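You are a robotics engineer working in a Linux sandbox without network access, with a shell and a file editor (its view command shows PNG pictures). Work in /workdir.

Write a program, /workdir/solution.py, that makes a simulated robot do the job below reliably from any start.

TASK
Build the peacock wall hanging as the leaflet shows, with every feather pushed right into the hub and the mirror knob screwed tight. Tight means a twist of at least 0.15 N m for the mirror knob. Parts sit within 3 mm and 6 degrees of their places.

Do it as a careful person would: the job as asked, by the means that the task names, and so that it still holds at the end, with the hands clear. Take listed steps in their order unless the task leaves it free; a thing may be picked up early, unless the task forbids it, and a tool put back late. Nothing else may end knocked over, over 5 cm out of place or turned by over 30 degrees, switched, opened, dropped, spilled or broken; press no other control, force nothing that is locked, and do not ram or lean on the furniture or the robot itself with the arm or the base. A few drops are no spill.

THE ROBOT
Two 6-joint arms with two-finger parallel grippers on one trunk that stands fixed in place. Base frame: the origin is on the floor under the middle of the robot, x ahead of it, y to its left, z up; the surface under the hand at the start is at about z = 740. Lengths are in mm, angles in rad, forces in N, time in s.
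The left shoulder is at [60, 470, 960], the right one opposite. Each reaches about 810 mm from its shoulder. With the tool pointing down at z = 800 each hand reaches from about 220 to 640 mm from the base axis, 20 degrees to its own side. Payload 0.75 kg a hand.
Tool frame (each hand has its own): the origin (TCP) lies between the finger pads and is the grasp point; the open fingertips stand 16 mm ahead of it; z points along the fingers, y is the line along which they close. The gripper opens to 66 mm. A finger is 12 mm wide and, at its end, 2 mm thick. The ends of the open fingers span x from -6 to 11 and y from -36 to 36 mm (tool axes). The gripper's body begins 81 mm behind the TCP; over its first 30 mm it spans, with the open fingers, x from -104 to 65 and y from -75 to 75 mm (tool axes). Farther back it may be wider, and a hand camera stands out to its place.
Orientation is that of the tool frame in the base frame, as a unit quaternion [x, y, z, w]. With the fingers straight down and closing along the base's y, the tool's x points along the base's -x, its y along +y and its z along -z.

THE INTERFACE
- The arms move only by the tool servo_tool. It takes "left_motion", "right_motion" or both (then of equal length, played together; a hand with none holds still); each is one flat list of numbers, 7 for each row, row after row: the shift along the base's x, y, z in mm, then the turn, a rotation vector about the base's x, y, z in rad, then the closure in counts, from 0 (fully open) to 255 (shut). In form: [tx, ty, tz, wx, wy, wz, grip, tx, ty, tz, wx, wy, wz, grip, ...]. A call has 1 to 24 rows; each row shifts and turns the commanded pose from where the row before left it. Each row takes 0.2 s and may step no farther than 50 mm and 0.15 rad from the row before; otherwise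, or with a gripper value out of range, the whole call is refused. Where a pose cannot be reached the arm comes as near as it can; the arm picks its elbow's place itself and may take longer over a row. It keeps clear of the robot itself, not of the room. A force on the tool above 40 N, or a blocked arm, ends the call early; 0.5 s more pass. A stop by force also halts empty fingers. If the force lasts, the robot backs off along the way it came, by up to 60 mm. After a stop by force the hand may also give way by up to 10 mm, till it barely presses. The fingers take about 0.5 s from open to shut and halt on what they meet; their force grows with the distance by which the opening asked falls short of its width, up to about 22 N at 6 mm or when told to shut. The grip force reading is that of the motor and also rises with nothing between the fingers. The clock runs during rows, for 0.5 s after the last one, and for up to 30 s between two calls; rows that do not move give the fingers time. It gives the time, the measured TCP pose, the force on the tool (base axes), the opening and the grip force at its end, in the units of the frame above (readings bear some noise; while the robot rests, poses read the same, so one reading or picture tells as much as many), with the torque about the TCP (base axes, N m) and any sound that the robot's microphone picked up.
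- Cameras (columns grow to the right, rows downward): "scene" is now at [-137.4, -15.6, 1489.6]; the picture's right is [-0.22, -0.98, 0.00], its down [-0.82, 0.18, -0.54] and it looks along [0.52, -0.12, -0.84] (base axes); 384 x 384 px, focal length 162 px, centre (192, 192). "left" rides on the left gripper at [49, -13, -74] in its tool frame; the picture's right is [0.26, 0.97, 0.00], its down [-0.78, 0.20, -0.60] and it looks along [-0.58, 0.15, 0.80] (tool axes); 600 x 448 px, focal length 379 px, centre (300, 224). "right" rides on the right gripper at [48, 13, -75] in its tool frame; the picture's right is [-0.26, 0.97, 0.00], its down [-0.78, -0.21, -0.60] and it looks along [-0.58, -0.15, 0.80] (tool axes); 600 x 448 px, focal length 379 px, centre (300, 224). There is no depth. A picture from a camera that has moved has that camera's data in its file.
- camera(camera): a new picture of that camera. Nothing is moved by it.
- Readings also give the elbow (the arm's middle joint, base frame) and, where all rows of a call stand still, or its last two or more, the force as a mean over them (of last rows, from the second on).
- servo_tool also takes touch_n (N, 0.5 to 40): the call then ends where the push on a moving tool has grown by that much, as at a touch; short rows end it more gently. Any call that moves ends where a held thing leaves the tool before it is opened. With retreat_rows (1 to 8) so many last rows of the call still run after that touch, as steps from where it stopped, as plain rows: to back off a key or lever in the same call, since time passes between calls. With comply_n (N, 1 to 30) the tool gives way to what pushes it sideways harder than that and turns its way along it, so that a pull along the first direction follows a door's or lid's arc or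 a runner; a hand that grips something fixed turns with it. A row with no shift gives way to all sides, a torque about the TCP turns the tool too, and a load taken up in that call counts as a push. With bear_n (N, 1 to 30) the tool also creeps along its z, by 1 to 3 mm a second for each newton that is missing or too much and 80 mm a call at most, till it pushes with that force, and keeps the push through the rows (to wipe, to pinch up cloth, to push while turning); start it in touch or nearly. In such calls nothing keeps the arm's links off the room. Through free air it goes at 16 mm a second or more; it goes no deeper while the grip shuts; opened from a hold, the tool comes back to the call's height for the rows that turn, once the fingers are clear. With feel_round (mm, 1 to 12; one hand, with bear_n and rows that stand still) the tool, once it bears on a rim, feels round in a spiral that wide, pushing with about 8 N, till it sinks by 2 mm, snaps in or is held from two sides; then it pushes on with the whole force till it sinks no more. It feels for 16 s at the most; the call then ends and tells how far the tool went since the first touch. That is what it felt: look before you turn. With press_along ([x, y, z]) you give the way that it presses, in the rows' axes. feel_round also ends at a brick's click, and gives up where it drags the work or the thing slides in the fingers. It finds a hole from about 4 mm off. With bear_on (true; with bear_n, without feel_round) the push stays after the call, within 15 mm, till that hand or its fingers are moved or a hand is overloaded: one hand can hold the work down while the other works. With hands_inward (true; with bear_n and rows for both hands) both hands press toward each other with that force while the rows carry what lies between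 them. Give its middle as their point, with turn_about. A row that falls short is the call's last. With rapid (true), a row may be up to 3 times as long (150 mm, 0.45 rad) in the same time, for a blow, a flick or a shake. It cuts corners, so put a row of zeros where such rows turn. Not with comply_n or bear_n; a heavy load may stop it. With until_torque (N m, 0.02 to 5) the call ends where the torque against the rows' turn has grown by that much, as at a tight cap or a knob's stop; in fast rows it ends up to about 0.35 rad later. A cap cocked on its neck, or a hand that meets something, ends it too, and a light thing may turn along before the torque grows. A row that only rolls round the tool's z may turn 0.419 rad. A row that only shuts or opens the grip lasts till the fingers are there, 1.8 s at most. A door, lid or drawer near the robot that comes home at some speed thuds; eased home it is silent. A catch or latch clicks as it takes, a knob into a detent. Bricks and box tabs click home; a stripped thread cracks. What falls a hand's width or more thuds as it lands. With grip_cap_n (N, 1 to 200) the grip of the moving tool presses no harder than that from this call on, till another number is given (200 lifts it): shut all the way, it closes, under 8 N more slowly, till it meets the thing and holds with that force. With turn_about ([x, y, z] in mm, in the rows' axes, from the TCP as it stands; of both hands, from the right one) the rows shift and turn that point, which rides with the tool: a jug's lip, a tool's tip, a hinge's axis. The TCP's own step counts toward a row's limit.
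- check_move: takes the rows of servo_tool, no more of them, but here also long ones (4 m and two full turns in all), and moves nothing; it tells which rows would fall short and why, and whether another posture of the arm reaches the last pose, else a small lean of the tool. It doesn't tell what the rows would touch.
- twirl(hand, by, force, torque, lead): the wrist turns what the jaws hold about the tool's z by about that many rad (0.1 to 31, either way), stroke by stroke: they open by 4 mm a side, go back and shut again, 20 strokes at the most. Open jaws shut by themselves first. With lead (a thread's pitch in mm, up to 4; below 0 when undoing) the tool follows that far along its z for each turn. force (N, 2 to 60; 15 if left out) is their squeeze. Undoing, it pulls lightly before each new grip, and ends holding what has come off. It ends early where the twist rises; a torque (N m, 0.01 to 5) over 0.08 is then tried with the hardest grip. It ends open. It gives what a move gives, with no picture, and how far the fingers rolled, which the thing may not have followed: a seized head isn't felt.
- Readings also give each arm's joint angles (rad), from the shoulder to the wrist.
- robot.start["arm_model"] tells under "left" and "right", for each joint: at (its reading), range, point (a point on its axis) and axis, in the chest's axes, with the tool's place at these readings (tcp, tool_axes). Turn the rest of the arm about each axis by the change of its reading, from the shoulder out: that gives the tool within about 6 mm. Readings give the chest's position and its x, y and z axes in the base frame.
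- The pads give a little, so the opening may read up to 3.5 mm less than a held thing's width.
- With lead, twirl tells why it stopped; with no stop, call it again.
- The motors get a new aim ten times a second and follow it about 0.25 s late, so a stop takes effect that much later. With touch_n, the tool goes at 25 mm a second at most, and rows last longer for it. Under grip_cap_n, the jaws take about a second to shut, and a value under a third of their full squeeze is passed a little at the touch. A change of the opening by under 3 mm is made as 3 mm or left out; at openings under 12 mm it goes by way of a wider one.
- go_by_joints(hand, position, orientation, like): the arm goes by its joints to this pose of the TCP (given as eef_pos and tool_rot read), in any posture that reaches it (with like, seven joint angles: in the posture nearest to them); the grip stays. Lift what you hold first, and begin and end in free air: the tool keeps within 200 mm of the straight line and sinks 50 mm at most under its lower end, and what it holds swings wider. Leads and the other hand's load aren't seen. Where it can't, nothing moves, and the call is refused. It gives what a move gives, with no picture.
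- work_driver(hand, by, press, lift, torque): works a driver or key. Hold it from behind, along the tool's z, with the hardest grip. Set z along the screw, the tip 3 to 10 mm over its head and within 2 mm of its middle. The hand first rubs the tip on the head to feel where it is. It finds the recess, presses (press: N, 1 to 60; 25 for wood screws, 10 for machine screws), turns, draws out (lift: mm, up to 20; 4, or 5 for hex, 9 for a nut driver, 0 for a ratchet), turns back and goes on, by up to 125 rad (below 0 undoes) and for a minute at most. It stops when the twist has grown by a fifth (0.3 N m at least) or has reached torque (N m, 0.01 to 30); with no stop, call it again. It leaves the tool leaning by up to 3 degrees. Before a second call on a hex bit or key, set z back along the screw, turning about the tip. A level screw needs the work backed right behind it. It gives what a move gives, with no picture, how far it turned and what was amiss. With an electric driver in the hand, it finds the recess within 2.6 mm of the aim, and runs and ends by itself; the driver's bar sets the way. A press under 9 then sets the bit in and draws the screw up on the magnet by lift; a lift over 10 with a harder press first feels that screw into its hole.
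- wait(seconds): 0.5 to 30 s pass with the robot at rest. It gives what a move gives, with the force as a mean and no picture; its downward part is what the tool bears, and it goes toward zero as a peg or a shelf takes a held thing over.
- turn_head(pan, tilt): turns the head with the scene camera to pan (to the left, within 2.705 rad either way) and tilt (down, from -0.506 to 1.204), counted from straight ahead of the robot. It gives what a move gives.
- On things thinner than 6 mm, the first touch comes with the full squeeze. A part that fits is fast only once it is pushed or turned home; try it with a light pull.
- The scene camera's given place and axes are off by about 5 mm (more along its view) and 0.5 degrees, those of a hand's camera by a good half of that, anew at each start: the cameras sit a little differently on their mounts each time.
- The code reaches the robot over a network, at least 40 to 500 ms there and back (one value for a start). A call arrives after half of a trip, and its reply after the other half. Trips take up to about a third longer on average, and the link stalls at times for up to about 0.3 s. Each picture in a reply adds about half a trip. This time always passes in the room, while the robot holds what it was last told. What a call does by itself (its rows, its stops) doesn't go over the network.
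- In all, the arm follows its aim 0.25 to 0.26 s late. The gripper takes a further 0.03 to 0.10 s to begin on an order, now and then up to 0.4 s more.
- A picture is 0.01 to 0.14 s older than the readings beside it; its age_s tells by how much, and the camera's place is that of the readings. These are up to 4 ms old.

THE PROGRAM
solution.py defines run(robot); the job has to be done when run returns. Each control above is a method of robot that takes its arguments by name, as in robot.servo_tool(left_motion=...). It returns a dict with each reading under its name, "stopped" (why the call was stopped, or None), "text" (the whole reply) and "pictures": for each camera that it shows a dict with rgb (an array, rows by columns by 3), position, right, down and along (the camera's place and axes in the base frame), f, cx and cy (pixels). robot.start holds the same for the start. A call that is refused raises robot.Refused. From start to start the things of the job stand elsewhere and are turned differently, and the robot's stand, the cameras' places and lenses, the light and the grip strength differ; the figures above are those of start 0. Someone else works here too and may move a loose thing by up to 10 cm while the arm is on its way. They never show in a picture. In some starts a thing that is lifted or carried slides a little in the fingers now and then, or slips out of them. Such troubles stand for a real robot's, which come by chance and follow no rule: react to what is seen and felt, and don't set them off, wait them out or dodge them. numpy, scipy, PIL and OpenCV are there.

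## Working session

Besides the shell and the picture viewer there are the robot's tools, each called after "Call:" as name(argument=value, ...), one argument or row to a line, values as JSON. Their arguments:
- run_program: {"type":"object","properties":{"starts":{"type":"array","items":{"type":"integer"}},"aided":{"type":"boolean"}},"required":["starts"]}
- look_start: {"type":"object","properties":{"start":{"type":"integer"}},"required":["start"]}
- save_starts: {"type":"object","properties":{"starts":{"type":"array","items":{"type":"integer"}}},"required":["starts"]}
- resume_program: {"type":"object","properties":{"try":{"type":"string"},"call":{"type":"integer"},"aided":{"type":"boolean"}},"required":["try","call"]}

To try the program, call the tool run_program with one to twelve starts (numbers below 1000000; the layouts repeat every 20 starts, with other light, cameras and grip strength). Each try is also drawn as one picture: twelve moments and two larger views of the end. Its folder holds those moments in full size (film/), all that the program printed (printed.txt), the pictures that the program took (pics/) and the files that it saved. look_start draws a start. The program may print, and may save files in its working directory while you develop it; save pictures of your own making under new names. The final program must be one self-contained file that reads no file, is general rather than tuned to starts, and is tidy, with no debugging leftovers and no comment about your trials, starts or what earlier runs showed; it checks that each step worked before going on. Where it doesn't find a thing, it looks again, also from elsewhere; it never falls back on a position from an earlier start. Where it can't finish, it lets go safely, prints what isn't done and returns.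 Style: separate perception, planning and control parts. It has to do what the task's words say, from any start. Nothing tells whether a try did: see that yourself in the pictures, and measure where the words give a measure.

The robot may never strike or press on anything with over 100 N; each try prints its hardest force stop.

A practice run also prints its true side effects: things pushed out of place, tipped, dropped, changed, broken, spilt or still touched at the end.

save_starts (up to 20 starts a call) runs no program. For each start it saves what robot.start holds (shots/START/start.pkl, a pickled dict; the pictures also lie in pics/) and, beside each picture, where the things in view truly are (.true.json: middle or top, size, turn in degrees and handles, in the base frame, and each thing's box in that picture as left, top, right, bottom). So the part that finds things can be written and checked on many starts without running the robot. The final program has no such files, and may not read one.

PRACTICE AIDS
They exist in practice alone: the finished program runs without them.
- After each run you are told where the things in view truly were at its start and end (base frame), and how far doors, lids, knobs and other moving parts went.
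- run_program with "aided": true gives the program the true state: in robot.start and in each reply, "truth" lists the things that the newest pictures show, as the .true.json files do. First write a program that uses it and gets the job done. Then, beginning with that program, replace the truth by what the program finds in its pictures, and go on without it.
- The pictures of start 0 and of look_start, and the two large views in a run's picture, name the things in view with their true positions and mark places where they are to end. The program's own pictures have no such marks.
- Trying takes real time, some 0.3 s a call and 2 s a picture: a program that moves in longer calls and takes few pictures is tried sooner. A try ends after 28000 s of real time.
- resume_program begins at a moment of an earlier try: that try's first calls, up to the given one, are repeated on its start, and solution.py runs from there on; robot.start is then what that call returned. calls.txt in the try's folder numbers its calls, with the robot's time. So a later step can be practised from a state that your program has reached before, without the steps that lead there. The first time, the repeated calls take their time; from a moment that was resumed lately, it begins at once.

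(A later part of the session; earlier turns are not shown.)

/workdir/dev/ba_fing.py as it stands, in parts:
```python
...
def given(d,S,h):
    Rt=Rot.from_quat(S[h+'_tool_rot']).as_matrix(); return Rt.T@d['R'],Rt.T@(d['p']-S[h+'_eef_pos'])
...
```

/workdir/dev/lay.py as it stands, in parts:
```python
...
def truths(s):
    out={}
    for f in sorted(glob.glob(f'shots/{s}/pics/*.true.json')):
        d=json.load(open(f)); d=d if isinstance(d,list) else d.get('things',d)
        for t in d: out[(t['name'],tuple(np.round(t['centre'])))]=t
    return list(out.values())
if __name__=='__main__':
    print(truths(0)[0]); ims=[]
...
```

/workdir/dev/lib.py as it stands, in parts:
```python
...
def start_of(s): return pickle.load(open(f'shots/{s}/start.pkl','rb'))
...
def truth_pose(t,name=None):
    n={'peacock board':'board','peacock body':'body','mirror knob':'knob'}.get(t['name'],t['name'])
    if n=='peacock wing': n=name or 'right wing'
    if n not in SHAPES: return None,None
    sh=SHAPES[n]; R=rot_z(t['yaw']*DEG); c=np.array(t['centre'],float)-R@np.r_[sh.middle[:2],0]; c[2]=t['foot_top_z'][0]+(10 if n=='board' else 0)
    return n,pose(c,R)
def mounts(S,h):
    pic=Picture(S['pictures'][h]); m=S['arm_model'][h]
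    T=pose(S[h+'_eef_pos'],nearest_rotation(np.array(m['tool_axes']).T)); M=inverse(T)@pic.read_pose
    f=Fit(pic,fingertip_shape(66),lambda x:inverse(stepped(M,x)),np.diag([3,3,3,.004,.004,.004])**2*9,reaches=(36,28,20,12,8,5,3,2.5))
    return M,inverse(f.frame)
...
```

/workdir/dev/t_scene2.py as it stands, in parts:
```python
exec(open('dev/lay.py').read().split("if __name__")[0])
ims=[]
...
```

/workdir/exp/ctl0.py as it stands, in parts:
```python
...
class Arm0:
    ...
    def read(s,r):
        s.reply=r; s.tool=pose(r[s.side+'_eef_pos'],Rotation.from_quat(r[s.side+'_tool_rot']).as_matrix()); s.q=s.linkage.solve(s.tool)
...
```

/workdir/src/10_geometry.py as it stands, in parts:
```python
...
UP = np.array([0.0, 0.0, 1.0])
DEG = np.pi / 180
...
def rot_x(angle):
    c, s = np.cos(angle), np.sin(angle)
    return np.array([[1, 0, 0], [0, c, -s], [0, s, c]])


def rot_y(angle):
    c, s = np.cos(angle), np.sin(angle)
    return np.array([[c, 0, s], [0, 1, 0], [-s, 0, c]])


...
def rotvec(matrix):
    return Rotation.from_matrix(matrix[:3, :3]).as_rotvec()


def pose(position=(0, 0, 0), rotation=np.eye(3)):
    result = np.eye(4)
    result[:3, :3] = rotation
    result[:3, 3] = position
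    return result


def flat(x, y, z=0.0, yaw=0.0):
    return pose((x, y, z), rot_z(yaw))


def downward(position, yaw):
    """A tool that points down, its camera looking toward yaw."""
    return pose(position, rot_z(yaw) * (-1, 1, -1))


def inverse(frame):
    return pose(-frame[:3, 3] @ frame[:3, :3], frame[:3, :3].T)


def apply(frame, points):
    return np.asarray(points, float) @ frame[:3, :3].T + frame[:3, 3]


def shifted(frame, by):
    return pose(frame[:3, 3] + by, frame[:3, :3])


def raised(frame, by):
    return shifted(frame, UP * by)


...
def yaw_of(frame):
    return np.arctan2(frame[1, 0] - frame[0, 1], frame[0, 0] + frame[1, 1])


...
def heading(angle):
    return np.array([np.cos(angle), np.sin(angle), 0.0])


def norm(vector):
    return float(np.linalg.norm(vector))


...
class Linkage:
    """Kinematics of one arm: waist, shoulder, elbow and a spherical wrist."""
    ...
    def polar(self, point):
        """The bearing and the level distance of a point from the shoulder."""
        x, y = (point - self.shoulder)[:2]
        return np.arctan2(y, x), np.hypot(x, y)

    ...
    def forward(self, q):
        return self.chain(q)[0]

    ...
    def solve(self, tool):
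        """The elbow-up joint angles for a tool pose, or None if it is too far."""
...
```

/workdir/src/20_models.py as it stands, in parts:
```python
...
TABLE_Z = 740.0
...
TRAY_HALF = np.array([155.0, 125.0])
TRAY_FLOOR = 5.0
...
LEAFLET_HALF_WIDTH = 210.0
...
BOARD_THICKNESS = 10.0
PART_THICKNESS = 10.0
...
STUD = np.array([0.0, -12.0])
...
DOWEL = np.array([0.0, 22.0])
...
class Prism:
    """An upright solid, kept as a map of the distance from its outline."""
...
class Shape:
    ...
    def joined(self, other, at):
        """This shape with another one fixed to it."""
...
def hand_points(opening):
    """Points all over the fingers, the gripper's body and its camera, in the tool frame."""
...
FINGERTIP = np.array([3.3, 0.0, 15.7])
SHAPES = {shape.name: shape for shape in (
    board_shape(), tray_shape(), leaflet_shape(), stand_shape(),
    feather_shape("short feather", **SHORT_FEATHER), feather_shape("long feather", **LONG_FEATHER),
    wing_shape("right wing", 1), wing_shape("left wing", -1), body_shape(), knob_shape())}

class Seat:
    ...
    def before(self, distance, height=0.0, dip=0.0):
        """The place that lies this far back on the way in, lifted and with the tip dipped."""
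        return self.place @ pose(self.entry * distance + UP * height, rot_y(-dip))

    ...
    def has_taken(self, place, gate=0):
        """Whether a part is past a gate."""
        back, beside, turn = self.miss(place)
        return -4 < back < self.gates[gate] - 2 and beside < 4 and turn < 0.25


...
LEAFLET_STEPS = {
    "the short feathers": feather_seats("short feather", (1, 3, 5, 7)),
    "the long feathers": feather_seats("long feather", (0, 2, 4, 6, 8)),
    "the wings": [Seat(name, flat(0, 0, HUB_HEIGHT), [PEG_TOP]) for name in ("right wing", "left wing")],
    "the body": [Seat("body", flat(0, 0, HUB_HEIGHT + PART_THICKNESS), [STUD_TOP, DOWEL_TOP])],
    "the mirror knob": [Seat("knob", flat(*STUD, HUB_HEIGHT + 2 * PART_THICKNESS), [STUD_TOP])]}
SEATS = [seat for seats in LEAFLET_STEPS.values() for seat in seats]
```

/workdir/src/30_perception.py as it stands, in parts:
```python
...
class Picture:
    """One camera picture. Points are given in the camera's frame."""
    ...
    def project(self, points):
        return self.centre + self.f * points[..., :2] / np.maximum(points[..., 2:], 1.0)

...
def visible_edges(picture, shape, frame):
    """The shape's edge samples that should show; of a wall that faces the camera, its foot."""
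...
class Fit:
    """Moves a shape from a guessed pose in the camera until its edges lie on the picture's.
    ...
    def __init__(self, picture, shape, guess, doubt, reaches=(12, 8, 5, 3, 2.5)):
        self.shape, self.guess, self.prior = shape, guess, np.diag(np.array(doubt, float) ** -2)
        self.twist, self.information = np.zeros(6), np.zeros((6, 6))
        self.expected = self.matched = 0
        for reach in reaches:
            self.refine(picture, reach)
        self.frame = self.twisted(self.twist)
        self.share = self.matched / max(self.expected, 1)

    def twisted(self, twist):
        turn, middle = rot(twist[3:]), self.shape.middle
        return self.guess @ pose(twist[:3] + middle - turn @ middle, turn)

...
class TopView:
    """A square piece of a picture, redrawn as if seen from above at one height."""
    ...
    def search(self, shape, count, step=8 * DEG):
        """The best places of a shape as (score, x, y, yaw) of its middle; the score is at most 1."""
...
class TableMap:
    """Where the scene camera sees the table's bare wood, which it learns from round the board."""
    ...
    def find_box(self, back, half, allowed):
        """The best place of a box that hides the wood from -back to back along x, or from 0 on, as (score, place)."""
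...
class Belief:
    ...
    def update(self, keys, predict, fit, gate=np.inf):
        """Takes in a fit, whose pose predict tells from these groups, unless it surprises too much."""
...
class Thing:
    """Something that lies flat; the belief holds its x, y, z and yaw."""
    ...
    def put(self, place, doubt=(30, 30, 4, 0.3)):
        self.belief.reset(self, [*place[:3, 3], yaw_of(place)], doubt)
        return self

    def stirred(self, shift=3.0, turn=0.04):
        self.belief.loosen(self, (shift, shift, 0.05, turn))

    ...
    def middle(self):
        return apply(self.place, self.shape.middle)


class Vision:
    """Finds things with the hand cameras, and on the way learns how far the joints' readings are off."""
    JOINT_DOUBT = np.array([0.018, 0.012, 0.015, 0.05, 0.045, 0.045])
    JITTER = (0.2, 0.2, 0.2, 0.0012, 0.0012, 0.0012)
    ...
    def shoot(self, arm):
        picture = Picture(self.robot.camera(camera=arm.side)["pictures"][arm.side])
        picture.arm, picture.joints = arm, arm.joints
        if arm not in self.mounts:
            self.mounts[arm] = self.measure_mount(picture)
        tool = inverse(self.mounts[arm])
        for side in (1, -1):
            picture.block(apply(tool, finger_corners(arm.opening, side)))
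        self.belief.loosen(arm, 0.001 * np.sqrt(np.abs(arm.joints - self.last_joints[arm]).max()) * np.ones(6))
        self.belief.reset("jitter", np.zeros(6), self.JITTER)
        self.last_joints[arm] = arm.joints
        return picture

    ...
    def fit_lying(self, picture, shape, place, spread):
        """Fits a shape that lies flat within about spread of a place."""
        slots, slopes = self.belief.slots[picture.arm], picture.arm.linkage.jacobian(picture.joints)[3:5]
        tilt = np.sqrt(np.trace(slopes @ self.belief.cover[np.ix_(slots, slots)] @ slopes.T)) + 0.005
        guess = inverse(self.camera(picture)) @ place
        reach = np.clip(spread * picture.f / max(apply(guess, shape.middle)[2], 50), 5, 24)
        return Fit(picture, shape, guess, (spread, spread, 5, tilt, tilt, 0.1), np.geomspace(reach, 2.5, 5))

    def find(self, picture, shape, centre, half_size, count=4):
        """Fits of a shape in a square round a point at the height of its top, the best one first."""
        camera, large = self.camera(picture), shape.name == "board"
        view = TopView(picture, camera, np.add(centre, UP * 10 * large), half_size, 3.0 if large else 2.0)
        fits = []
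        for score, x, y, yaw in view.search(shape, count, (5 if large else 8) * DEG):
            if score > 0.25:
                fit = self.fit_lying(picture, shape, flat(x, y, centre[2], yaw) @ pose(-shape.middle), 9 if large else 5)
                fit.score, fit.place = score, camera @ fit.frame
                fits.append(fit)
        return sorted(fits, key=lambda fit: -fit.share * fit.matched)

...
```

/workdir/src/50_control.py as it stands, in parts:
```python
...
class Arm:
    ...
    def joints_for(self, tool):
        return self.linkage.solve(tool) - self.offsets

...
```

```bash
cd /workdir && python3 - <<'E'
p='src/30_perception.py'; s=open(p).read()
i=s.index('    def find(self, picture, shape, centre')
s=s[:i]+'''    def find(self, picture, shapes, centre, half_size):
        """Fits of shapes in a square round a point at the height of their tops."""
        camera, large = self.camera(picture), shapes[0].name == "board"
        view = TopView(picture, camera, np.add(centre, UP * 10 * large), half_size, 3.0 if large else 2.0)
        fits = []
        for shape in shapes:
            for score, x, y, yaw in view.search(shape, 3 if large else 6, (5 if large else 8) * DEG):
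                if score > 0.25:
                    place = flat(x, y, centre[2], yaw) @ pose(-shape.middle)
                    fits.append(self.fit_lying(picture, shape, place, 9 if large else 5))
                    fits[-1].score = score
        return fits

    def learn(self, picture, thing, fit, calibrate=True):
        """Takes in where a thing was seen; if that is far from where it lay, it has been moved."""
        def predict(values):
            return inverse(self.camera(picture, values[4:] if calibrate else None)) @ flat(*values[:4])

        keys = (thing, picture.arm, "jitter") if calibrate else (thing,)
        if not self.belief.update(keys, predict, fit, gate=22):
            seen = self.camera(picture) @ fit.frame
            thing.put(flat(*seen[:2, 3], thing.place[2, 3], yaw_of(seen)))
            self.belief.update(keys, predict, fit)
        for arm in self.arms:
            arm.offsets = self.belief[arm]

    def follow(self, picture, thing, roam=0):
        """Finds a thing where it is believed to be, or else up to roam from there."""
        fit = self.fit_lying(picture, thing.shape, thing.place, 4)
        if not fit.convinces(0.7):
            fits = [fit, self.fit_lying(picture, thing.shape, thing.place, 10)]
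            if roam:
                fits += self.find(picture, [thing.shape], thing.middle, roam + 60)
            fit = max(fits, key=lambda fit: fit.share * fit.matched)
        log("    follow", thing.shape.name, fit.matched, fit.expected)  # DBG
        if fit.convinces():
            self.learn(picture, thing, fit)
        return fit.convinces()

    def in_hand(self, picture, shape, held):
        """The fit of a held part, whose pose in the tool frame was the one given."""
        guess = inverse(self.mounts[picture.arm]) @ held
        fits = []
        for shift in (0, -5, 5):
            fits.append(Fit(picture, shape, shifted(guess, guess[:3, :3] @ held[0, :3] * shift),
                            (3, 3, 3, 0.06, 0.06, 0.08), reaches=(20, 14, 9, 5, 3, 2.5)))
        return max(fits, key=lambda fit: fit.matched)


class Bench:
    """What is known of the things on the table."""

    def __init__(self, vision):
        self.vision, self.loose, self.filled = vision, [], []
        self.board, self.trays, self.fixtures, self.front = None, [], [], None

    def thing(self, name, place, doubt=(30, 30, 2, 0.3)):
        return Thing(self.vision.belief, SHAPES[name]).put(place, doubt)

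    def survey(self, picture):
        """Finds the board, the trays, the leaflet and the table's edge in a picture of the scene camera."""
        view = TopView(picture, picture.read_pose, (480, 0, TABLE_Z + 8), 680, 5.0)
        score, x, y, yaw = view.search(SHAPES["board"], 1, 5 * DEG)[0]
        table = TableMap(view, (x, y))
        trays = [table.find_box(*TRAY_HALF, (side * (table.y - y) > 150) & (table.x < 650)) for side in (1, -1)]
        leaflet = table.find_box(0, LEAFLET_HALF_WIDTH, (table.x > x + 60) & (table.x < 850) & (np.abs(table.y) < 300))
        log("survey", score, x, y, yaw / DEG, [(s, desc(t)) for s, t in trays + [leaflet]], table.front())  # DBG
        if min(score, leaflet[0], *(tray[0] for tray in trays)) < 0.5:
            return False
        self.board = self.thing("board", flat(x, y, TABLE_Z + BOARD_THICKNESS, yaw) @ pose(-SHAPES["board"].middle))
        self.trays = [self.thing("tray", place) for _, place in trays]
        self.fixtures = [self.thing("leaflet", leaflet[1]), self.thing("stand", np.eye(4))]
        self.front = table.front() + 15
        return True

    def solids(self, without=()):
        """Every known solid with its pose."""
        things = [self.board, *self.trays, *self.fixtures, *self.loose]
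        return [solid for thing in things if thing not in without for solid in thing.solids(thing.place)]

    def ground(self, point):
        """The height of the surface that a part lies on at a point."""
        floors = [thing.solids(thing.place)[0] for thing in (self.board, *self.trays)]
        return max([TABLE_Z] + [frame[2, 3] + prism.top for prism, frame in floors
                                if prism.distance(apply(inverse(frame), point)) < 0])

    def mark(self, seat, filled):
        self.filled = [other for other in self.filled if other is not seat] + [seat] * filled
        self.board.shape = SHAPES["board"]
        for other in self.filled:
            self.board.shape = self.board.shape.joined(other.shape, other.place)

    def parts(self, shape):
        return [part for part in self.loose if part.shape is shape]

    def in_view(self, picture, thing):
        """How many of a thing's edge samples a picture should show."""
        return len(visible_edges(picture, thing.shape, inverse(self.vision.camera(picture)) @ thing.place))

    def observe(self, picture, centre, half_size):
        """Brings the loose parts in a square round a point up to date, and the trays."""
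        vision = self.vision
        for tray in self.trays:
            self.refine_tray(picture, tray)
        wanted = list({seat.shape: None for seat in SEATS if seat not in self.filled})
        fits = vision.find(picture, wanted, (*centre[:2], TABLE_Z + TRAY_FLOOR + PART_THICKNESS), half_size)
        camera, seen = vision.camera(picture), []
        taken = [(seat.shape, inverse(camera) @ self.board.place @ seat.place) for seat in self.filled]
        for fit in sorted(fits, key=lambda fit: -fit.score - fit.share):
            place = camera @ fit.frame
            log("      fit", fit.shape.name, round(fit.score, 2), fit.matched, fit.expected, desc(place))  # DBG
            if fit.score + fit.share > 1.1 and fit.convinces(0.5) and not any(
                    same_spot(picture, fit.shape, fit.frame, *other) for other in taken):
                taken.append((fit.shape, fit.frame))
                seen.append(self.record(picture, fit, place))
        self.loose = [part for part in self.loose if part in seen or not (
            np.abs(part.middle - centre)[:2].max() < half_size - 20
            and self.in_view(picture, part) > 0.6 * len(part.shape.edges))]
        log("    observe", [(p.shape.name, p.middle.round().tolist(), round(yaw_of(p.place) / DEG)) for p in seen])  # DBG

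    def record(self, picture, fit, place):
        middle = apply(place, fit.shape.middle)
        known = [part for part in self.parts(fit.shape) if norm((part.middle - middle)[:2]) < 18]
        part = known[0] if known else self.thing(fit.shape.name, place)
        part.put(flat(*place[:2, 3], self.ground(middle), yaw_of(place)), (10, 10, 1.5, 0.2))
        self.vision.learn(picture, part, fit)
        self.loose = [other for other in self.loose if norm((other.middle - middle)[:2]) >= 18] + [part]
        return part

    def refine_tray(self, picture, tray):
        if self.in_view(picture, tray) > 25:
            fits = [self.vision.fit_lying(picture, tray.shape, tray.place, spread) for spread in (5, 20)]
            fit = max(fits, key=lambda fit: fit.matched)
            if fit.convinces(0.5):
                tray.stirred()
                self.vision.learn(picture, tray, fit, calibrate=False)
            log("    tray", fit.matched, fit.expected, desc(tray.place))  # DBG

    def hide_behind_board(self, picture):
        picture.solids = self.board.solids(inverse(self.vision.camera(picture)) @ self.board.place)

    def check(self, picture, seat):
        """The pose of the part at a seat in the board's frame, or None if it does not show there."""
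        self.hide_behind_board(picture)
        fits = [self.vision.fit_lying(picture, seat.shape, self.board.place @ seat.before(back), 4) for back in (0, 7, 14)]
        fit, picture.solids = max(fits, key=lambda fit: fit.matched), []
        log("    check", seat.shape.name, fit.matched, fit.expected)  # DBG
        return inverse(self.board.place) @ self.vision.camera(picture) @ fit.frame if fit.convinces(0.45) else None


def same_spot(picture, shape, frame, other_shape, other_frame):
    """Whether two fitted shapes explain the same spot of a picture."""
    a, b = apply(frame, shape.middle), apply(other_frame, other_shape.middle)
    return norm(picture.project(a) - picture.project(b)) * a[2] / picture.f < 22
'''
s=s.replace('''        self.share = self.matched / max(self.expected, 1)
''','''        self.share = self.matched / max(self.expected, 1)

    def convinces(self, share=0.55):
        return self.share > share and self.matched >= 25
''')
s=s.replace('''        return apply(self.place, self.shape.middle)

''','''        return apply(self.place, self.shape.middle)

    def solids(self, place):
        return [(prism, place @ at) for prism, at in self.shape.solids]

''')
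open(p,'w').write(s)
E
cat > src/40_planning.py <<'E'
# ======================================================================================
# Planning
# ======================================================================================

CARRY_Z = 828.0
LOOK_HEIGHT = 85.0
RELAY_COST = 4.0
DRAG_COST = 2.0
DRAG_LEG = 60.0


class Grasp:
    """A way to hold a thing: frame is the tool's pose in the thing's frame.

    A final grasp leaves the hand camera a good view of the part's way into its seat.
    """

    def __init__(self, spot, width, yaw, cost=0.0, final=True, turn=0, pitch=0, roll=0, height=2.3):
        self.width, self.final = width, final and abs(pitch) <= 20 and not roll
        self.cost = cost + abs(turn) / 20 + (pitch / 15) ** 2 + abs(roll) / 6
        height += 3 * np.cos(pitch * DEG) + 4.85 * abs(np.sin(pitch * DEG)) + (width / 2 + 4) * abs(np.sin(roll * DEG))
        hand = pose(rotation=rot_y(pitch * DEG) @ rot_x(np.pi + roll * DEG)) @ pose(3 * UP - FINGERTIP)
        self.frame = flat(*spot, height, (yaw + turn) * DEG) @ hand
        self.squared = flat(*spot, height, yaw * DEG) @ hand


PITCHES = (0, -10, 10, -20, 20, -30, 30)


def feather_grasps(head, head_width, stem):
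    grasps = [Grasp((head, 0), head_width, yaw, final=not yaw, turn=turn, pitch=pitch, roll=roll)
              for yaw, turn, pitch, roll in product((0, 180), (0, -10, 10), PITCHES, (0, -6, 6))]
    return grasps + [Grasp((x, 0), 7, yaw, 1.5, False, pitch=pitch, roll=roll)
                     for x, yaw, pitch, roll in product(stem, (0, 180), (*PITCHES, -42, 42), (0, -12, 12, -24, 24))]


def slab_grasps(spots):
    """Each spot is a point, the direction across which it is gripped, the width there and a cost."""
    return [Grasp(spot, width, across + flip, cost, pitch=pitch, roll=roll)
            for (spot, across, width, cost), flip, pitch, roll in product(spots, (90, -90), PITCHES, (0, -5, 5))]


def wing_grasps(side):
    return slab_grasps([((26 * side, -15), 37 * side, 40, 0), ((27.5 * side, -15), 55 * side, 42, 0.3),
                        ((28 * side, -14), 72 * side, 44, 0.6)])


GRASPS = {name: sorted(grasps, key=lambda grasp: grasp.cost) for name, grasps in {
    "short feather": feather_grasps(52, 24, [20]),
    "long feather": feather_grasps(90.5, 30.4, [52, 25]),
    "right wing": wing_grasps(1),
    "left wing": wing_grasps(-1),
    "body": slab_grasps([((0, -13), 0, 40, 0), ((1.2, 25), 0, 16, 1.0)]),
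    "knob": [Grasp(heading(yaw * DEG)[:2] * 1.3, 27, yaw, final=not pitch, pitch=pitch, height=4)
             for yaw, pitch in product(range(0, 360, 30), PITCHES)],
    "board": [Grasp(pin, 6, yaw, cost, pitch=pitch, height=height)
              for (pin, height, cost), yaw, pitch in product(
                  [(DOWEL, 18, 0), (STUD, 27, 0.5), (STUD, 36.5, 2)], range(0, 360, 10), PITCHES)]}.items()}


class Move:
    """Taking a thing with an arm, to set it into a seat, or else to bring it to a place."""

    def __init__(self, cost, arm, thing, grasp, opening, seat=None, place=None):
        self.cost, self.arm, self.thing, self.grasp, self.opening = cost, arm, thing, grasp, opening
        self.seat, self.place = seat, place

    @property
    def tool(self):
        return self.thing.place @ self.grasp.frame


def cheapest(options):
    return min(options, key=lambda option: option.cost, default=None)


def clearance(points, solids, above=1.5):
    """The least level distance of points from the solids that they do not pass over."""
    least = Prism.BORDER
    for prism, frame in solids:
        low = points[points[:, 2] < frame[2, 3] + prism.top + above]
        if len(low):
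            least = min(least, prism.distance(apply(inverse(frame), low)).min())
    return least


def effort(arm, tool, margin=0.06):
    """0 for a pose that an arm takes with ease, more near its stretch, and infinite beyond."""
    joints, limits = arm.linkage.solve(tool), arm.linkage.limits
    if joints is None:
        return np.inf
    joints = joints - arm.offsets
    if (np.any(joints < limits[:, 0] + margin) or np.any(joints > limits[:, 1] - margin)
            or joints[2] < 0.33 + 2 * margin or joints[4] < 0.3 or abs(joints[3]) > 1.5):
        return np.inf
    return max(0.0, 0.7 - joints[2]) * 2


def drawn_in(arm, tool, radius=np.inf):
    """The pose, moved toward the shoulder until it is within reach and within a radius."""
    bearing, distance = arm.linkage.polar(tool[:3, 3] - tool[:3, 2] * arm.linkage.hand)
    for by in np.arange(max(0.0, distance - radius), 400, 5):
        nearer = shifted(tool, -heading(bearing) * by)
        if effort(arm, nearer, 0.0) < np.inf:
            return nearer
    return None


class Planner:
    """Chooses grasps, the board's place, spots to put parts down, viewpoints and routes."""

    def __init__(self, bench, arms):
        self.bench, self.arms = bench, arms

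    def obstacles(self, place, without=()):
        """The solids that rise above the ground on which something lies at a place."""
        return [(prism, frame) for prism, frame in self.bench.solids(without)
                if frame[2, 3] + prism.top > place[2, 3] + 3]

    @staticmethod
    def best_opening(tool, width, solids):
        """The opening that leaves the fingers the most room, and that room."""
        openings = [min(66, round(width) + more) for more in (18, 12, 8, 5)]
        rooms = [min(6.0, clearance(apply(tool, hand_points(opening)), solids)) for opening in openings]
        return openings[np.argmax(rooms)], max(rooms)

    def picks(self, thing, grasps):
        """The ways in which a thing can be taken as it lies."""
        place, solids = thing.place, self.obstacles(thing.place)
        solids = [(prism, frame) for prism, frame in solids
                  if prism.distance(apply(inverse(frame), thing.middle)) < Prism.BORDER - 1
                  or norm((frame[:3, 3] - thing.middle)[:2]) < 420]
        moves = []
        for grasp, arm in product(grasps, self.arms):
            tool = place @ grasp.frame
            cost = grasp.cost + effort(arm, tool)
            if cost < np.inf and effort(arm, raised(tool, 40), 0.03) < np.inf:
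                opening, room = self.best_opening(tool, grasp.width, solids)
                if room > 0.8:
                    moves.append(Move(cost + (max(0.0, 5 - room) / 2) ** 2, arm, thing, grasp, opening))
        return moves

    @staticmethod
    def seat_effort(arm, frame, seat, board, margin=0.06):
        """How hard it is to bring a part home that is held with the tool at frame."""
        places = [seat.place, seat.before(seat.gates[0] + 12, 8), seat.before(seat.gates[0] + 12, 45 * seat.slides)]
        tools = [board @ place @ frame for place in places]
        if seat.shape.round:
            tools = [downward(tool[:3, 3], arm.linkage.polar(tool[:3, 3])[0]) for tool in tools]
        return max(effort(arm, tool, margin) for tool in tools)

    def mounting_cost(self, arm, grasp, seat, board):
        if not grasp.final:
            return np.inf
        cost = max(self.seat_effort(arm, frame, seat, board) for frame in (grasp.frame, grasp.squared))
        leaning_in = max(0.0, grasp.frame[0, 2]) * seat.slides
        return cost + 4 * leaning_in

    def fits_at_seat(self, grasp, seat):
        solids = self.bench.board.solids(np.eye(4))[1:]
        return clearance(apply(seat.place @ grasp.frame, hand_points(round(grasp.width) + 6)), solids) > 1.5

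    def direct_move(self, parts, seats):
        """The best way to take one of the parts and set it into one of the seats."""
        board, moves = self.bench.board.place, []
        for part in parts:
            own = [seat for seat in seats if seat.shape is part.shape]
            begun = [seat for seat in own if seat.has_taken(inverse(board) @ part.place)]
            urgency = 50 if begun else 20 * (self.bench.ground(part.middle) > TABLE_Z + 8)
            picks = self.picks(part, [grasp for grasp in GRASPS[part.shape.name] if grasp.final])
            for pick, seat in product(picks, begun or own):
                cost = pick.cost + self.mounting_cost(pick.arm, pick.grasp, seat, board)
                if cost < np.inf and self.fits_at_seat(pick.grasp, seat):
                    moves.append(Move(cost - urgency, pick.arm, part, pick.grasp, pick.opening, seat))
        return cheapest(moves)

    def free_places(self, part, near):
        """Places on the table, in a tray or on the board with room for a part, the nearest ones first."""
        bench, shape, solids = self.bench, part.shape, self.bench.solids([part])
        spots = np.array(list(product(np.arange(bench.front + 30, 620, 30), np.arange(-540, 541, 30), [0])))
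        for spot in sorted(spots, key=lambda spot: norm((spot - near)[:2])):
            level = bench.ground(spot)
            higher = [(prism, frame) for prism, frame in solids if frame[2, 3] + prism.top > level + 3]
            if clearance(spot[None] + UP * level, higher) > 20:
                for yaw in np.arange(0, 360, 360 if shape.round else 30) * DEG:
                    place = flat(*spot[:2], level, yaw) @ pose(-shape.middle * (1, 1, 0))
                    rim = apply(place, shape.rim)
                    if (rim[:, 0].min() > bench.front and clearance(rim, higher) > 12
                            and all(abs(bench.ground(point) - level) < 1 for point in rim[::3])):
                        yield place

    def room_to_let_go(self, arm, part, frame, width, place):
        tool = place @ frame
        return (effort(arm, tool) < np.inf and effort(arm, raised(tool, 40), 0.03) < np.inf
                and clearance(apply(tool, hand_points(round(width) + 12)), self.obstacles(place, [part])) > 6)

    def relay_move(self, parts, seats):
        """The best way to put a part down where either arm can take it for a seat."""
        board, moves = self.bench.board.place, []
        for part in parts:
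            finals = [(grasp.cost + self.mounting_cost(arm, grasp, seat, board), arm, grasp)
                      for arm, grasp, seat in product(self.arms, GRASPS[part.shape.name], seats)
                      if grasp.final and seat.shape is part.shape and self.fits_at_seat(grasp, seat)]
            finals = sorted((final for final in finals if final[0] < np.inf), key=lambda final: final[0])[:12]
            picks = sorted(self.picks(part, GRASPS[part.shape.name]), key=lambda pick: pick.cost)[:25]
            found = []
            for place in self.free_places(part, part.middle) if finals and picks else ():
                then = next((cost + effort(arm, place @ grasp.frame) for cost, arm, grasp in finals
                             if self.room_to_let_go(arm, part, grasp.frame, grasp.width, place)), None)
                first = then is not None and next((pick for pick in picks if self.room_to_let_go(
                    pick.arm, part, pick.grasp.frame, pick.grasp.width, place)), None)
                if first:
                    cost = RELAY_COST + first.cost + then + effort(first.arm, place @ first.grasp.frame)
                    found.append(Move(cost, first.arm, part, first.grasp, first.opening, place=place))
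                    if len(found) > 30:
                        break
            moves += found
        return cheapest(moves)

    def next_move(self, parts, seats):
        direct = self.direct_move(parts, seats)
        if direct and direct.cost < RELAY_COST + 2:
            return direct
        return cheapest(move for move in (direct, self.relay_move(parts, seats)) if move)

    def board_cost(self, board, seats, supplier):
        """How hard it is to fill the seats with the board at a place."""
        total = 0.0
        for seat in seats:
            best = 3 * RELAY_COST
            for grasp, arm in product(GRASPS[seat.shape.name], self.arms):
                cost = grasp.cost + RELAY_COST * (arm is not supplier)
                if cost < best:
                    best = min(best, cost + self.mounting_cost(arm, grasp, seat, board))
            total += best
        return total

    def board_move(self, seats, supplier):
        """The next leg on which to draw the board toward a better place, or None if it may stay."""
        bench, board = self.bench, self.bench.board
        solids = [solid for thing in (*bench.trays, *bench.fixtures, *bench.loose) for solid in thing.solids(thing.place)
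                  if thing not in bench.loose or bench.ground(thing.middle) < TABLE_Z + 8]
        rim = apply(raised(board.place, -BOARD_THICKNESS), board.shape.rim)
        room, front = clearance(rim, solids), min(bench.front - 30, rim[:, 0].min())

        def is_free(shift):
            return (rim[:, 0].min() + shift[0] >= front and clearance(rim + shift, solids) > 16
                    and all(clearance(rim + shift * share, solids) > min(room - 1, 10) for share in (0.25, 0.5, 0.75)))

        limit = self.board_cost(board.place, seats, supplier) - DRAG_COST
        shifts = [np.array(shift) for shift in product(np.arange(-280, 41, 20), np.arange(-240, 241, 20), [0.0])]
        costs = [(self.board_cost(shifted(board.place, shift), seats, supplier) + norm(shift) / 200, shift)
                 for shift in shifts if limit > 0 and norm(shift) > 15 and is_free(shift)]
        log("  board cost", limit + DRAG_COST, sorted(((round(c, 1), s[:2].tolist()) for c, s in costs))[:2])  # DBG
        for cost, shift in sorted(costs, key=lambda option: option[0])[:10]:
            move = cost < limit and self.drag_move(shift / np.ceil(norm(shift) / DRAG_LEG))
            if move:
                return move
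        return None

    def drag_move(self, shift):
        """A pin is drawn along the line on which the fingers close, or it would slide out of them."""
        board = self.bench.board
        grasps = [grasp for grasp in GRASPS["board"]
                  if abs(board.place[:3, :3] @ grasp.frame[:3, 1] @ shift) > 0.99 * norm(shift)]
        moves = self.picks(board, grasps)
        for move in moves:
            move.cost += effort(move.arm, shifted(move.tool, shift))
            move.place = shifted(board.place, shift)
        return cheapest(move for move in moves if move.cost < np.inf)

    def viewpoint(self, arm, point, height, turn=0.0):
        """A pose from which the hand camera sees a point on the table, or None."""
        bearing, solids = arm.linkage.polar(point)[0], self.bench.solids()
        for ahead, swing in product((0.45, 0.8, 1.2), (0, 0.4, -0.4, 0.9, -0.9, 1.5, -1.5, 2.2, -2.2)):
            yaw = bearing + turn + swing
            tool = downward(np.r_[point[:2], TABLE_Z + height] - heading(yaw) * ahead * height, yaw)
            if (effort(arm, tool) < 0.3 and arm.linkage.polar(tool[:3, 3])[1] > 220
                    and clearance(apply(tool, hand_points(66)), solids, 20) > 22):
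                return tool
        return None

    def route(self, arm, goal, load=None):
        """Joint angles that lead to a pose, by way of a lifted or drawn-in arm if need be."""
        points = hand_points(66) if load is None else np.r_[hand_points(66), load]
        solids, best = self.bench.solids(), (-np.inf, None)
        for height, radius in ((0, np.inf), (CARRY_Z, 500), (870, np.inf), (870, 460), (900, 380)):
            ends = [raised(end, max(0.0, height - end[2, 3])) for end in (arm.tool, goal)]
            stops = [drawn_in(arm, end, limit) for end, limit in zip(ends[:1] * 2 + ends[1:] * 2, (np.inf, radius, radius, np.inf))]
            if any(stop is None for stop in stops):
                continue
            path = [arm.joints, *(arm.joints_for(stop) for stop in (*stops, goal))]
            path = [b for a, b in zip(path, path[1:]) if np.abs(b - a).max() > 0.002]
            legs = [np.linspace(a, b, 3 + int(np.abs((b - a) * (25, 25, 25, 8, 8, 6)).max()))[1:]
                    for a, b in zip([arm.joints, *path], path)]
            tools = [arm.linkage.forward(joints + arm.offsets) for leg in legs for joints in leg]
            room = clearance(np.vstack([apply(tool, points) for tool in tools]), solids, 6) if tools else np.inf
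            if room > best[0]:
                best = room, path
            if room > 15:
                break
        log("    route", height, radius, round(best[0]))  # DBG
        return best[1]


E
cat > dev/t_plan.py <<'E'
exec(open('dev/lay.py').read().split("if __name__")[0])
def log(*a): print(*a) if VERB else None
VERB=len(sys.argv)>2
class FakeArm:
    def __init__(s,S,side): s.side=side; s.linkage=Linkage(S,side); s.offsets=np.zeros(6); s.joints=np.zeros(6)
def gd(g): 
    z=g.frame[:3,2]; return 'w%.0f t%.0f c%.1f'%(g.width,np.degrees(np.arccos(-z[2])),g.cost)
for s in eval(sys.argv[1]):
    S=start_of(s); arms=[FakeArm(S,h) for h in('left','right')]; V=Vision(None,arms); B=Bench(V); t0=time.time()
    assert B.survey(Picture(S['pictures']['scene'])); wings=['right wing','left wing']
    for t in truths(s):
        if 'tray' in t['name']: B.trays[0 if 'long' in t['name'] else 1].put(flat(*t['centre'][:2],740,t['yaw']*DEG+np.pi/2)); continue
        n,T=truth_pose(t,wings.pop() if 'wing' in t['name'] else None)
        if n=='board': B.board.put(T)
        else: B.loose.append(B.thing(n,T))
    P=Planner(B,arms); out=[]
    for title,seats in LEAFLET_STEPS.items():
        for it in range(25):
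            op=[x for x in seats if x not in B.filled]
            if not op: break
            parts=[p for p in B.loose if any(p.shape is x.shape for x in op)]
            if not parts: out.append('NOPART'); break
            sup=min(arms,key=lambda a:np.mean([a.linkage.polar(p.middle)[1] for p in parts]))
            grp=op if op[0].slides else [x for x in SEATS if not x.slides and x not in B.filled]
            m=(len(op)==len(seats) and P.board_move(grp,sup)) or P.next_move(parts,op)
            if m is None: out.append('STUCK'); break
            if m.thing is B.board: out.append('D%s%s'%(m.arm.side[0],(m.place-m.thing.place)[:2,3].round().astype(int).tolist())); B.board.put(m.place)
            elif m.seat: out.append('%s%.0f/%.1f'%(m.arm.side[0],np.degrees(np.arcsin(m.grasp.frame[0,2])),m.cost)); B.loose.remove(m.thing); B.mark(m.seat,True)
            else: out.append('RELAY(%s %s %s)'%(m.arm.side[0],gd(m.grasp),m.place[:3,3].round())); m.thing.put(m.place)
        out.append('|')
    print(s,' '.join(out),'%.0fs'%(time.time()-t0),flush=True)
E
cat >> dev/lib.py <<'E'
def log(*a): pass
def desc(T): return '[%.1f %.1f %.1f | %.1f %.1f %.1f]'%(*T[:3,3],*(rotvec(T)/DEG))
E
(python3 dev/t_plan.py "range(0,10)" > /tmp/a.txt 2>&1 &  python3 dev/t_plan.py "range(10,20)" > /tmp/b.txt 2>&1; wait); cat /tmp/a.txt /tmp/b.txt
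```

```text
0 Dr[-60, 0] r0/0.0 r0/0.0 r0/0.0 r-0/0.5 | Dr[0, 40] l0/0.0 l0/0.0 l0/0.0 l0/0.0 RELAY(l w7 t16 c3.9 [470.  -7. 750.]) r10/-18.8 | r-0/0.0 r0/0.0 | r-0/0.0 | r0/0.0 | 6s
1 r0/0.0 r0/0.0 r0/0.0 RELAY(r w24 t0 c0.0 [ 309. -448.  745.]) r10/1.4 | Dr[-20, 40] Dl[-20, 40] l0/0.0 l0/0.0 l20/3.1 l20/3.1 RELAY(l w7 t0 c1.5 [238. -44. 740.]) r-10/0.7 | Dl[0, -40] r0/0.0 r-6/0.4 | r-0/0.2 | r-0/0.2 | 7s
2 Dl[-10, -40] Dl[-20, -40] r0/0.0 r20/3.6 r10/4.0 RELAY(r w24 t0 c0.0 [293. -76. 750.]) l0/-20.0 | Dl[0, 60] Dl[0, 60] l0/0.0 l0/0.0 l0/0.0 l0/0.0 l10/1.2 | Dl[0, -40] r0/0.0 r0/0.0 | r0/0.0 | r0/0.0 | 6s
3 Dl[-33, -33] Dr[-30, -30] Dr[-40, -20] r0/0.0 r0/0.0 r0/0.0 r-0/0.5 | Dr[0, 47] l0/0.0 l0/0.0 l0/0.0 l0/0.2 RELAY(l w30 t0 c0.0 [264.  64. 740.]) r20/3.1 | r-0/0.0 r0/0.0 | r-0/0.0 | r0/0.0 | 7s
4 Dr[-40, 20] r0/0.0 r10/1.1 RELAY(r w24 t0 c0.0 [237. -46. 750.]) l0/-20.0 RELAY(r w24 t0 c0.0 [ 309. -448.  745.]) r20/3.1 | l0/0.0 l0/0.0 l0/0.0 RELAY(l w30 t10 c0.4 [ 265. -203.  740.]) r0/0.2 RELAY(l w30 t10 c0.4 [ 265. -203.  740.]) r20/3.3 | r0/0.0 r0/0.0 | r0/0.0 | r0/0.0 | 18s
5 Dl[-40, -40] Dl[-40, -40] r0/0.0 r10/1.1 r20/3.1 r20/3.8 | Dl[0, 40] l0/0.0 l0/0.0 l0/0.0 l0/0.0 l10/1.4 | r-0/0.0 r0/0.1 | r0/0.0 | r0/0.0 | 3s
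6 Dl[-50, -10] Dl[-30, -40] r-10/0.4 r-10/0.4 RELAY(r w24 t0 c0.0 [280. -58. 740.]) l10/1.1 RELAY(r w24 t0 c0.0 [280. -88. 740.]) l20/3.1 | Dl[-20, 40] l0/0.0 l0/0.0 l0/0.0 l0/0.3 RELAY(l w7 t16 c3.9 [580. 367. 745.]) l10/1.1 | Dl[0, -40] Dl[0, -40] r-16/4.2 RELAY(r w40 t0 c0.0 [261. -90. 740.]) l6/0.4 | r-0/1.8 | RELAY(r w27 t0 c0.0 [280.  60. 750.]) l0/-20.0 | 18s
7 Dl[-40, -30] Dr[-40, -40] r0/0.0 r0/0.0 r0/0.0 r-0/0.5 | Dr[-15, 45] Dl[-7, 40] Dl[0, 40] Dl[0, 40] l0/0.0 l0/0.0 l0/0.1 l10/1.1 RELAY(l w7 t26 c5.9 [622. 346. 745.]) l10/1.4 | Dl[-13, -40] Dl[-10, -40] Dr[0, -60] r0/0.0 r0/2.2 | r-0/0.0 | r0/0.0 | 7s
8 Dl[-30, -10] Dl[-20, -20] r0/0.0 r0/0.0 r0/0.0 RELAY(r w24 t0 c0.0 [288. -60. 750.]) l10/-18.9 | Dl[0, 40] l0/0.0 l0/0.0 l0/0.0 l20/3.1 l20/3.1 | Dl[0, -60] r0/0.0 r-6/0.4 | r0/0.4 | RELAY(r w27 t0 c0.0 [290. -60. 750.]) l0/-20.0 | 6s
9 Dl[-20, 0] r0/0.0 r0/0.0 r0/0.0 r0/0.0 | Dl[-7, 47] Dl[-10, 50] Dl[-20, 40] l0/0.0 l0/0.0 l0/0.0 l0/0.0 l0/0.5 | Dl[0, -47] Dl[0, -50] Dl[0, -40] r0/0.0 r-0/0.1 | r-0/0.0 | r0/0.0 | 4s
10 Dl[-40, -20] r0/0.0 r0/0.0 r0/0.0 r0/1.1 | Dl[-20, 30] Dl[0, 20] l0/0.0 l0/0.0 l10/1.1 l20/3.1 RELAY(l w30 t12 c1.4 [ 336. -116.  740.]) r0/0.0 | Dl[-10, -30] Dl[0, -40] r0/0.0 r0/1.2 | r0/0.0 | r0/0.0 | 8s
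11 Dl[-47, -7] Dl[-40, -10] Dl[-30, -10] r0/0.0 r0/0.0 r10/1.4 RELAY(r w24 t0 c0.0 [ 249. -118.  750.]) l0/-20.0 | Dl[-10, 40] Dl[-20, 40] l0/0.0 l0/0.0 l0/0.0 l0/0.0 l0/0.1 | r0/0.0 r-10/1.1 | r0/0.4 | r0/0.3 | 6s
12 Dl[-50, -30] Dr[-30, -10] r0/0.0 r0/0.0 r0/0.5 r10/1.9 | Dr[-40, 0] l0/0.3 RELAY(l w30 t0 c0.0 [356. 116. 740.]) r0/0.0 RELAY(l w30 t0 c0.0 [356. 116. 740.]) r0/0.0 RELAY(l w30 t0 c0.0 [393.  60. 740.]) r0/0.0 RELAY(l w30 t31 c5.5 [294.  34. 740.]) r20/3.2 | r0/0.0 r0/0.0 | r0/0.0 | NOPART | 42s
13 r0/0.0 r0/0.0 r-0/0.5 r0/0.5 | RELAY(l w30 t0 c0.0 [336. 116. 740.]) r0/0.0 RELAY(l w30 t0 c0.0 [336. 116. 740.]) r0/0.0 RELAY(l w30 t0 c0.0 [336. 116. 740.]) r0/0.0 RELAY(l w30 t0 c0.0 [406. 106. 740.]) r0/0.0 RELAY(l w30 t0 c0.0 [304.   4. 740.]) r10/1.3 | r0/0.0 r0/0.0 | r-0/0.0 | r0/0.0 | 31s
14 r0/0.0 r0/0.0 r0/0.3 RELAY(r w24 t0 c0.0 [ 260. -452.  745.]) r20/3.1 | Dr[-20, 30] Dr[-20, 20] l0/0.0 l0/0.0 l0/0.0 l0/0.0 l0/0.0 | r-0/0.0 r0/0.0 | r0/0.0 | r0/0.0 | 3s
15 Dl[-40, -20] Dl[-40, -20] Dl[-40, -20] r0/0.0 r0/0.0 r10/1.2 RELAY(r w24 t0 c0.0 [ 244. -118.  750.]) l0/-20.0 | Dl[-10, 40] Dl[-20, 40] l0/0.0 l0/0.0 l0/0.0 l0/0.0 RELAY(l w7 t12 c3.5 [534. 374. 745.]) l0/0.0 | r0/0.0 r-8/0.9 | r0/0.1 | r0/0.1 | 7s
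16 Dl[-40, -20] Dl[-40, -20] Dl[-40, -20] r0/0.0 r0/0.0 r0/0.0 RELAY(r w24 t0 c0.0 [285. -58. 740.]) l10/1.2 | Dl[0, 60] l0/0.0 l0/0.0 l0/0.0 l10/1.1 RELAY(l w30 t12 c1.4 [631. 424. 745.]) l10/1.1 | Dl[0, -50] Dl[0, -60] r-6/0.5 RELAY(r w40 t10 c0.4 [ 554. -223.  745.]) r6/0.4 | r0/0.4 | NOPART | 8s
17 Dl[-40, -20] Dl[-40, -20] r0/0.0 r0/0.0 RELAY(r w24 t0 c0.0 [ 293. -106.  750.]) l0/-20.0 RELAY(r w24 t0 c0.0 [ 293. -106.  750.]) l0/-20.0 | Dl[0, 60] l0/0.0 l0/0.0 l0/0.0 l0/0.0 l-0/2.1 | Dl[-20, -40] r-0/0.0 r0/0.0 | r0/0.0 | r0/0.0 | 14s
18 Dl[-47, -7] Dl[-60, 0] r0/0.0 r0/0.0 r10/1.2 RELAY(r w24 t0 c0.0 [ 275. -122.  750.]) l0/-20.0 | Dl[-20, 40] l0/0.0 l0/0.0 l0/0.3 l20/3.1 RELAY(l w7 t24 c5.5 [512.  16. 740.]) r0/0.0 | r0/0.0 r0/0.0 | r0/0.0 | r0/0.0 | 8s
19 Dr[-33, -27] Dr[-40, -20] Dr[-40, -20] r0/0.0 r0/0.0 r0/0.0 r-0/0.5 | Dr[-7, 47] Dr[0, 50] l0/0.0 l0/0.0 l0/0.0 l0/0.0 RELAY(l w30 t30 c4.0 [ 431. -176.  740.]) r20/3.3 | r0/0.0 r0/2.8 | r-0/0.0 | NOPART | 8s
```

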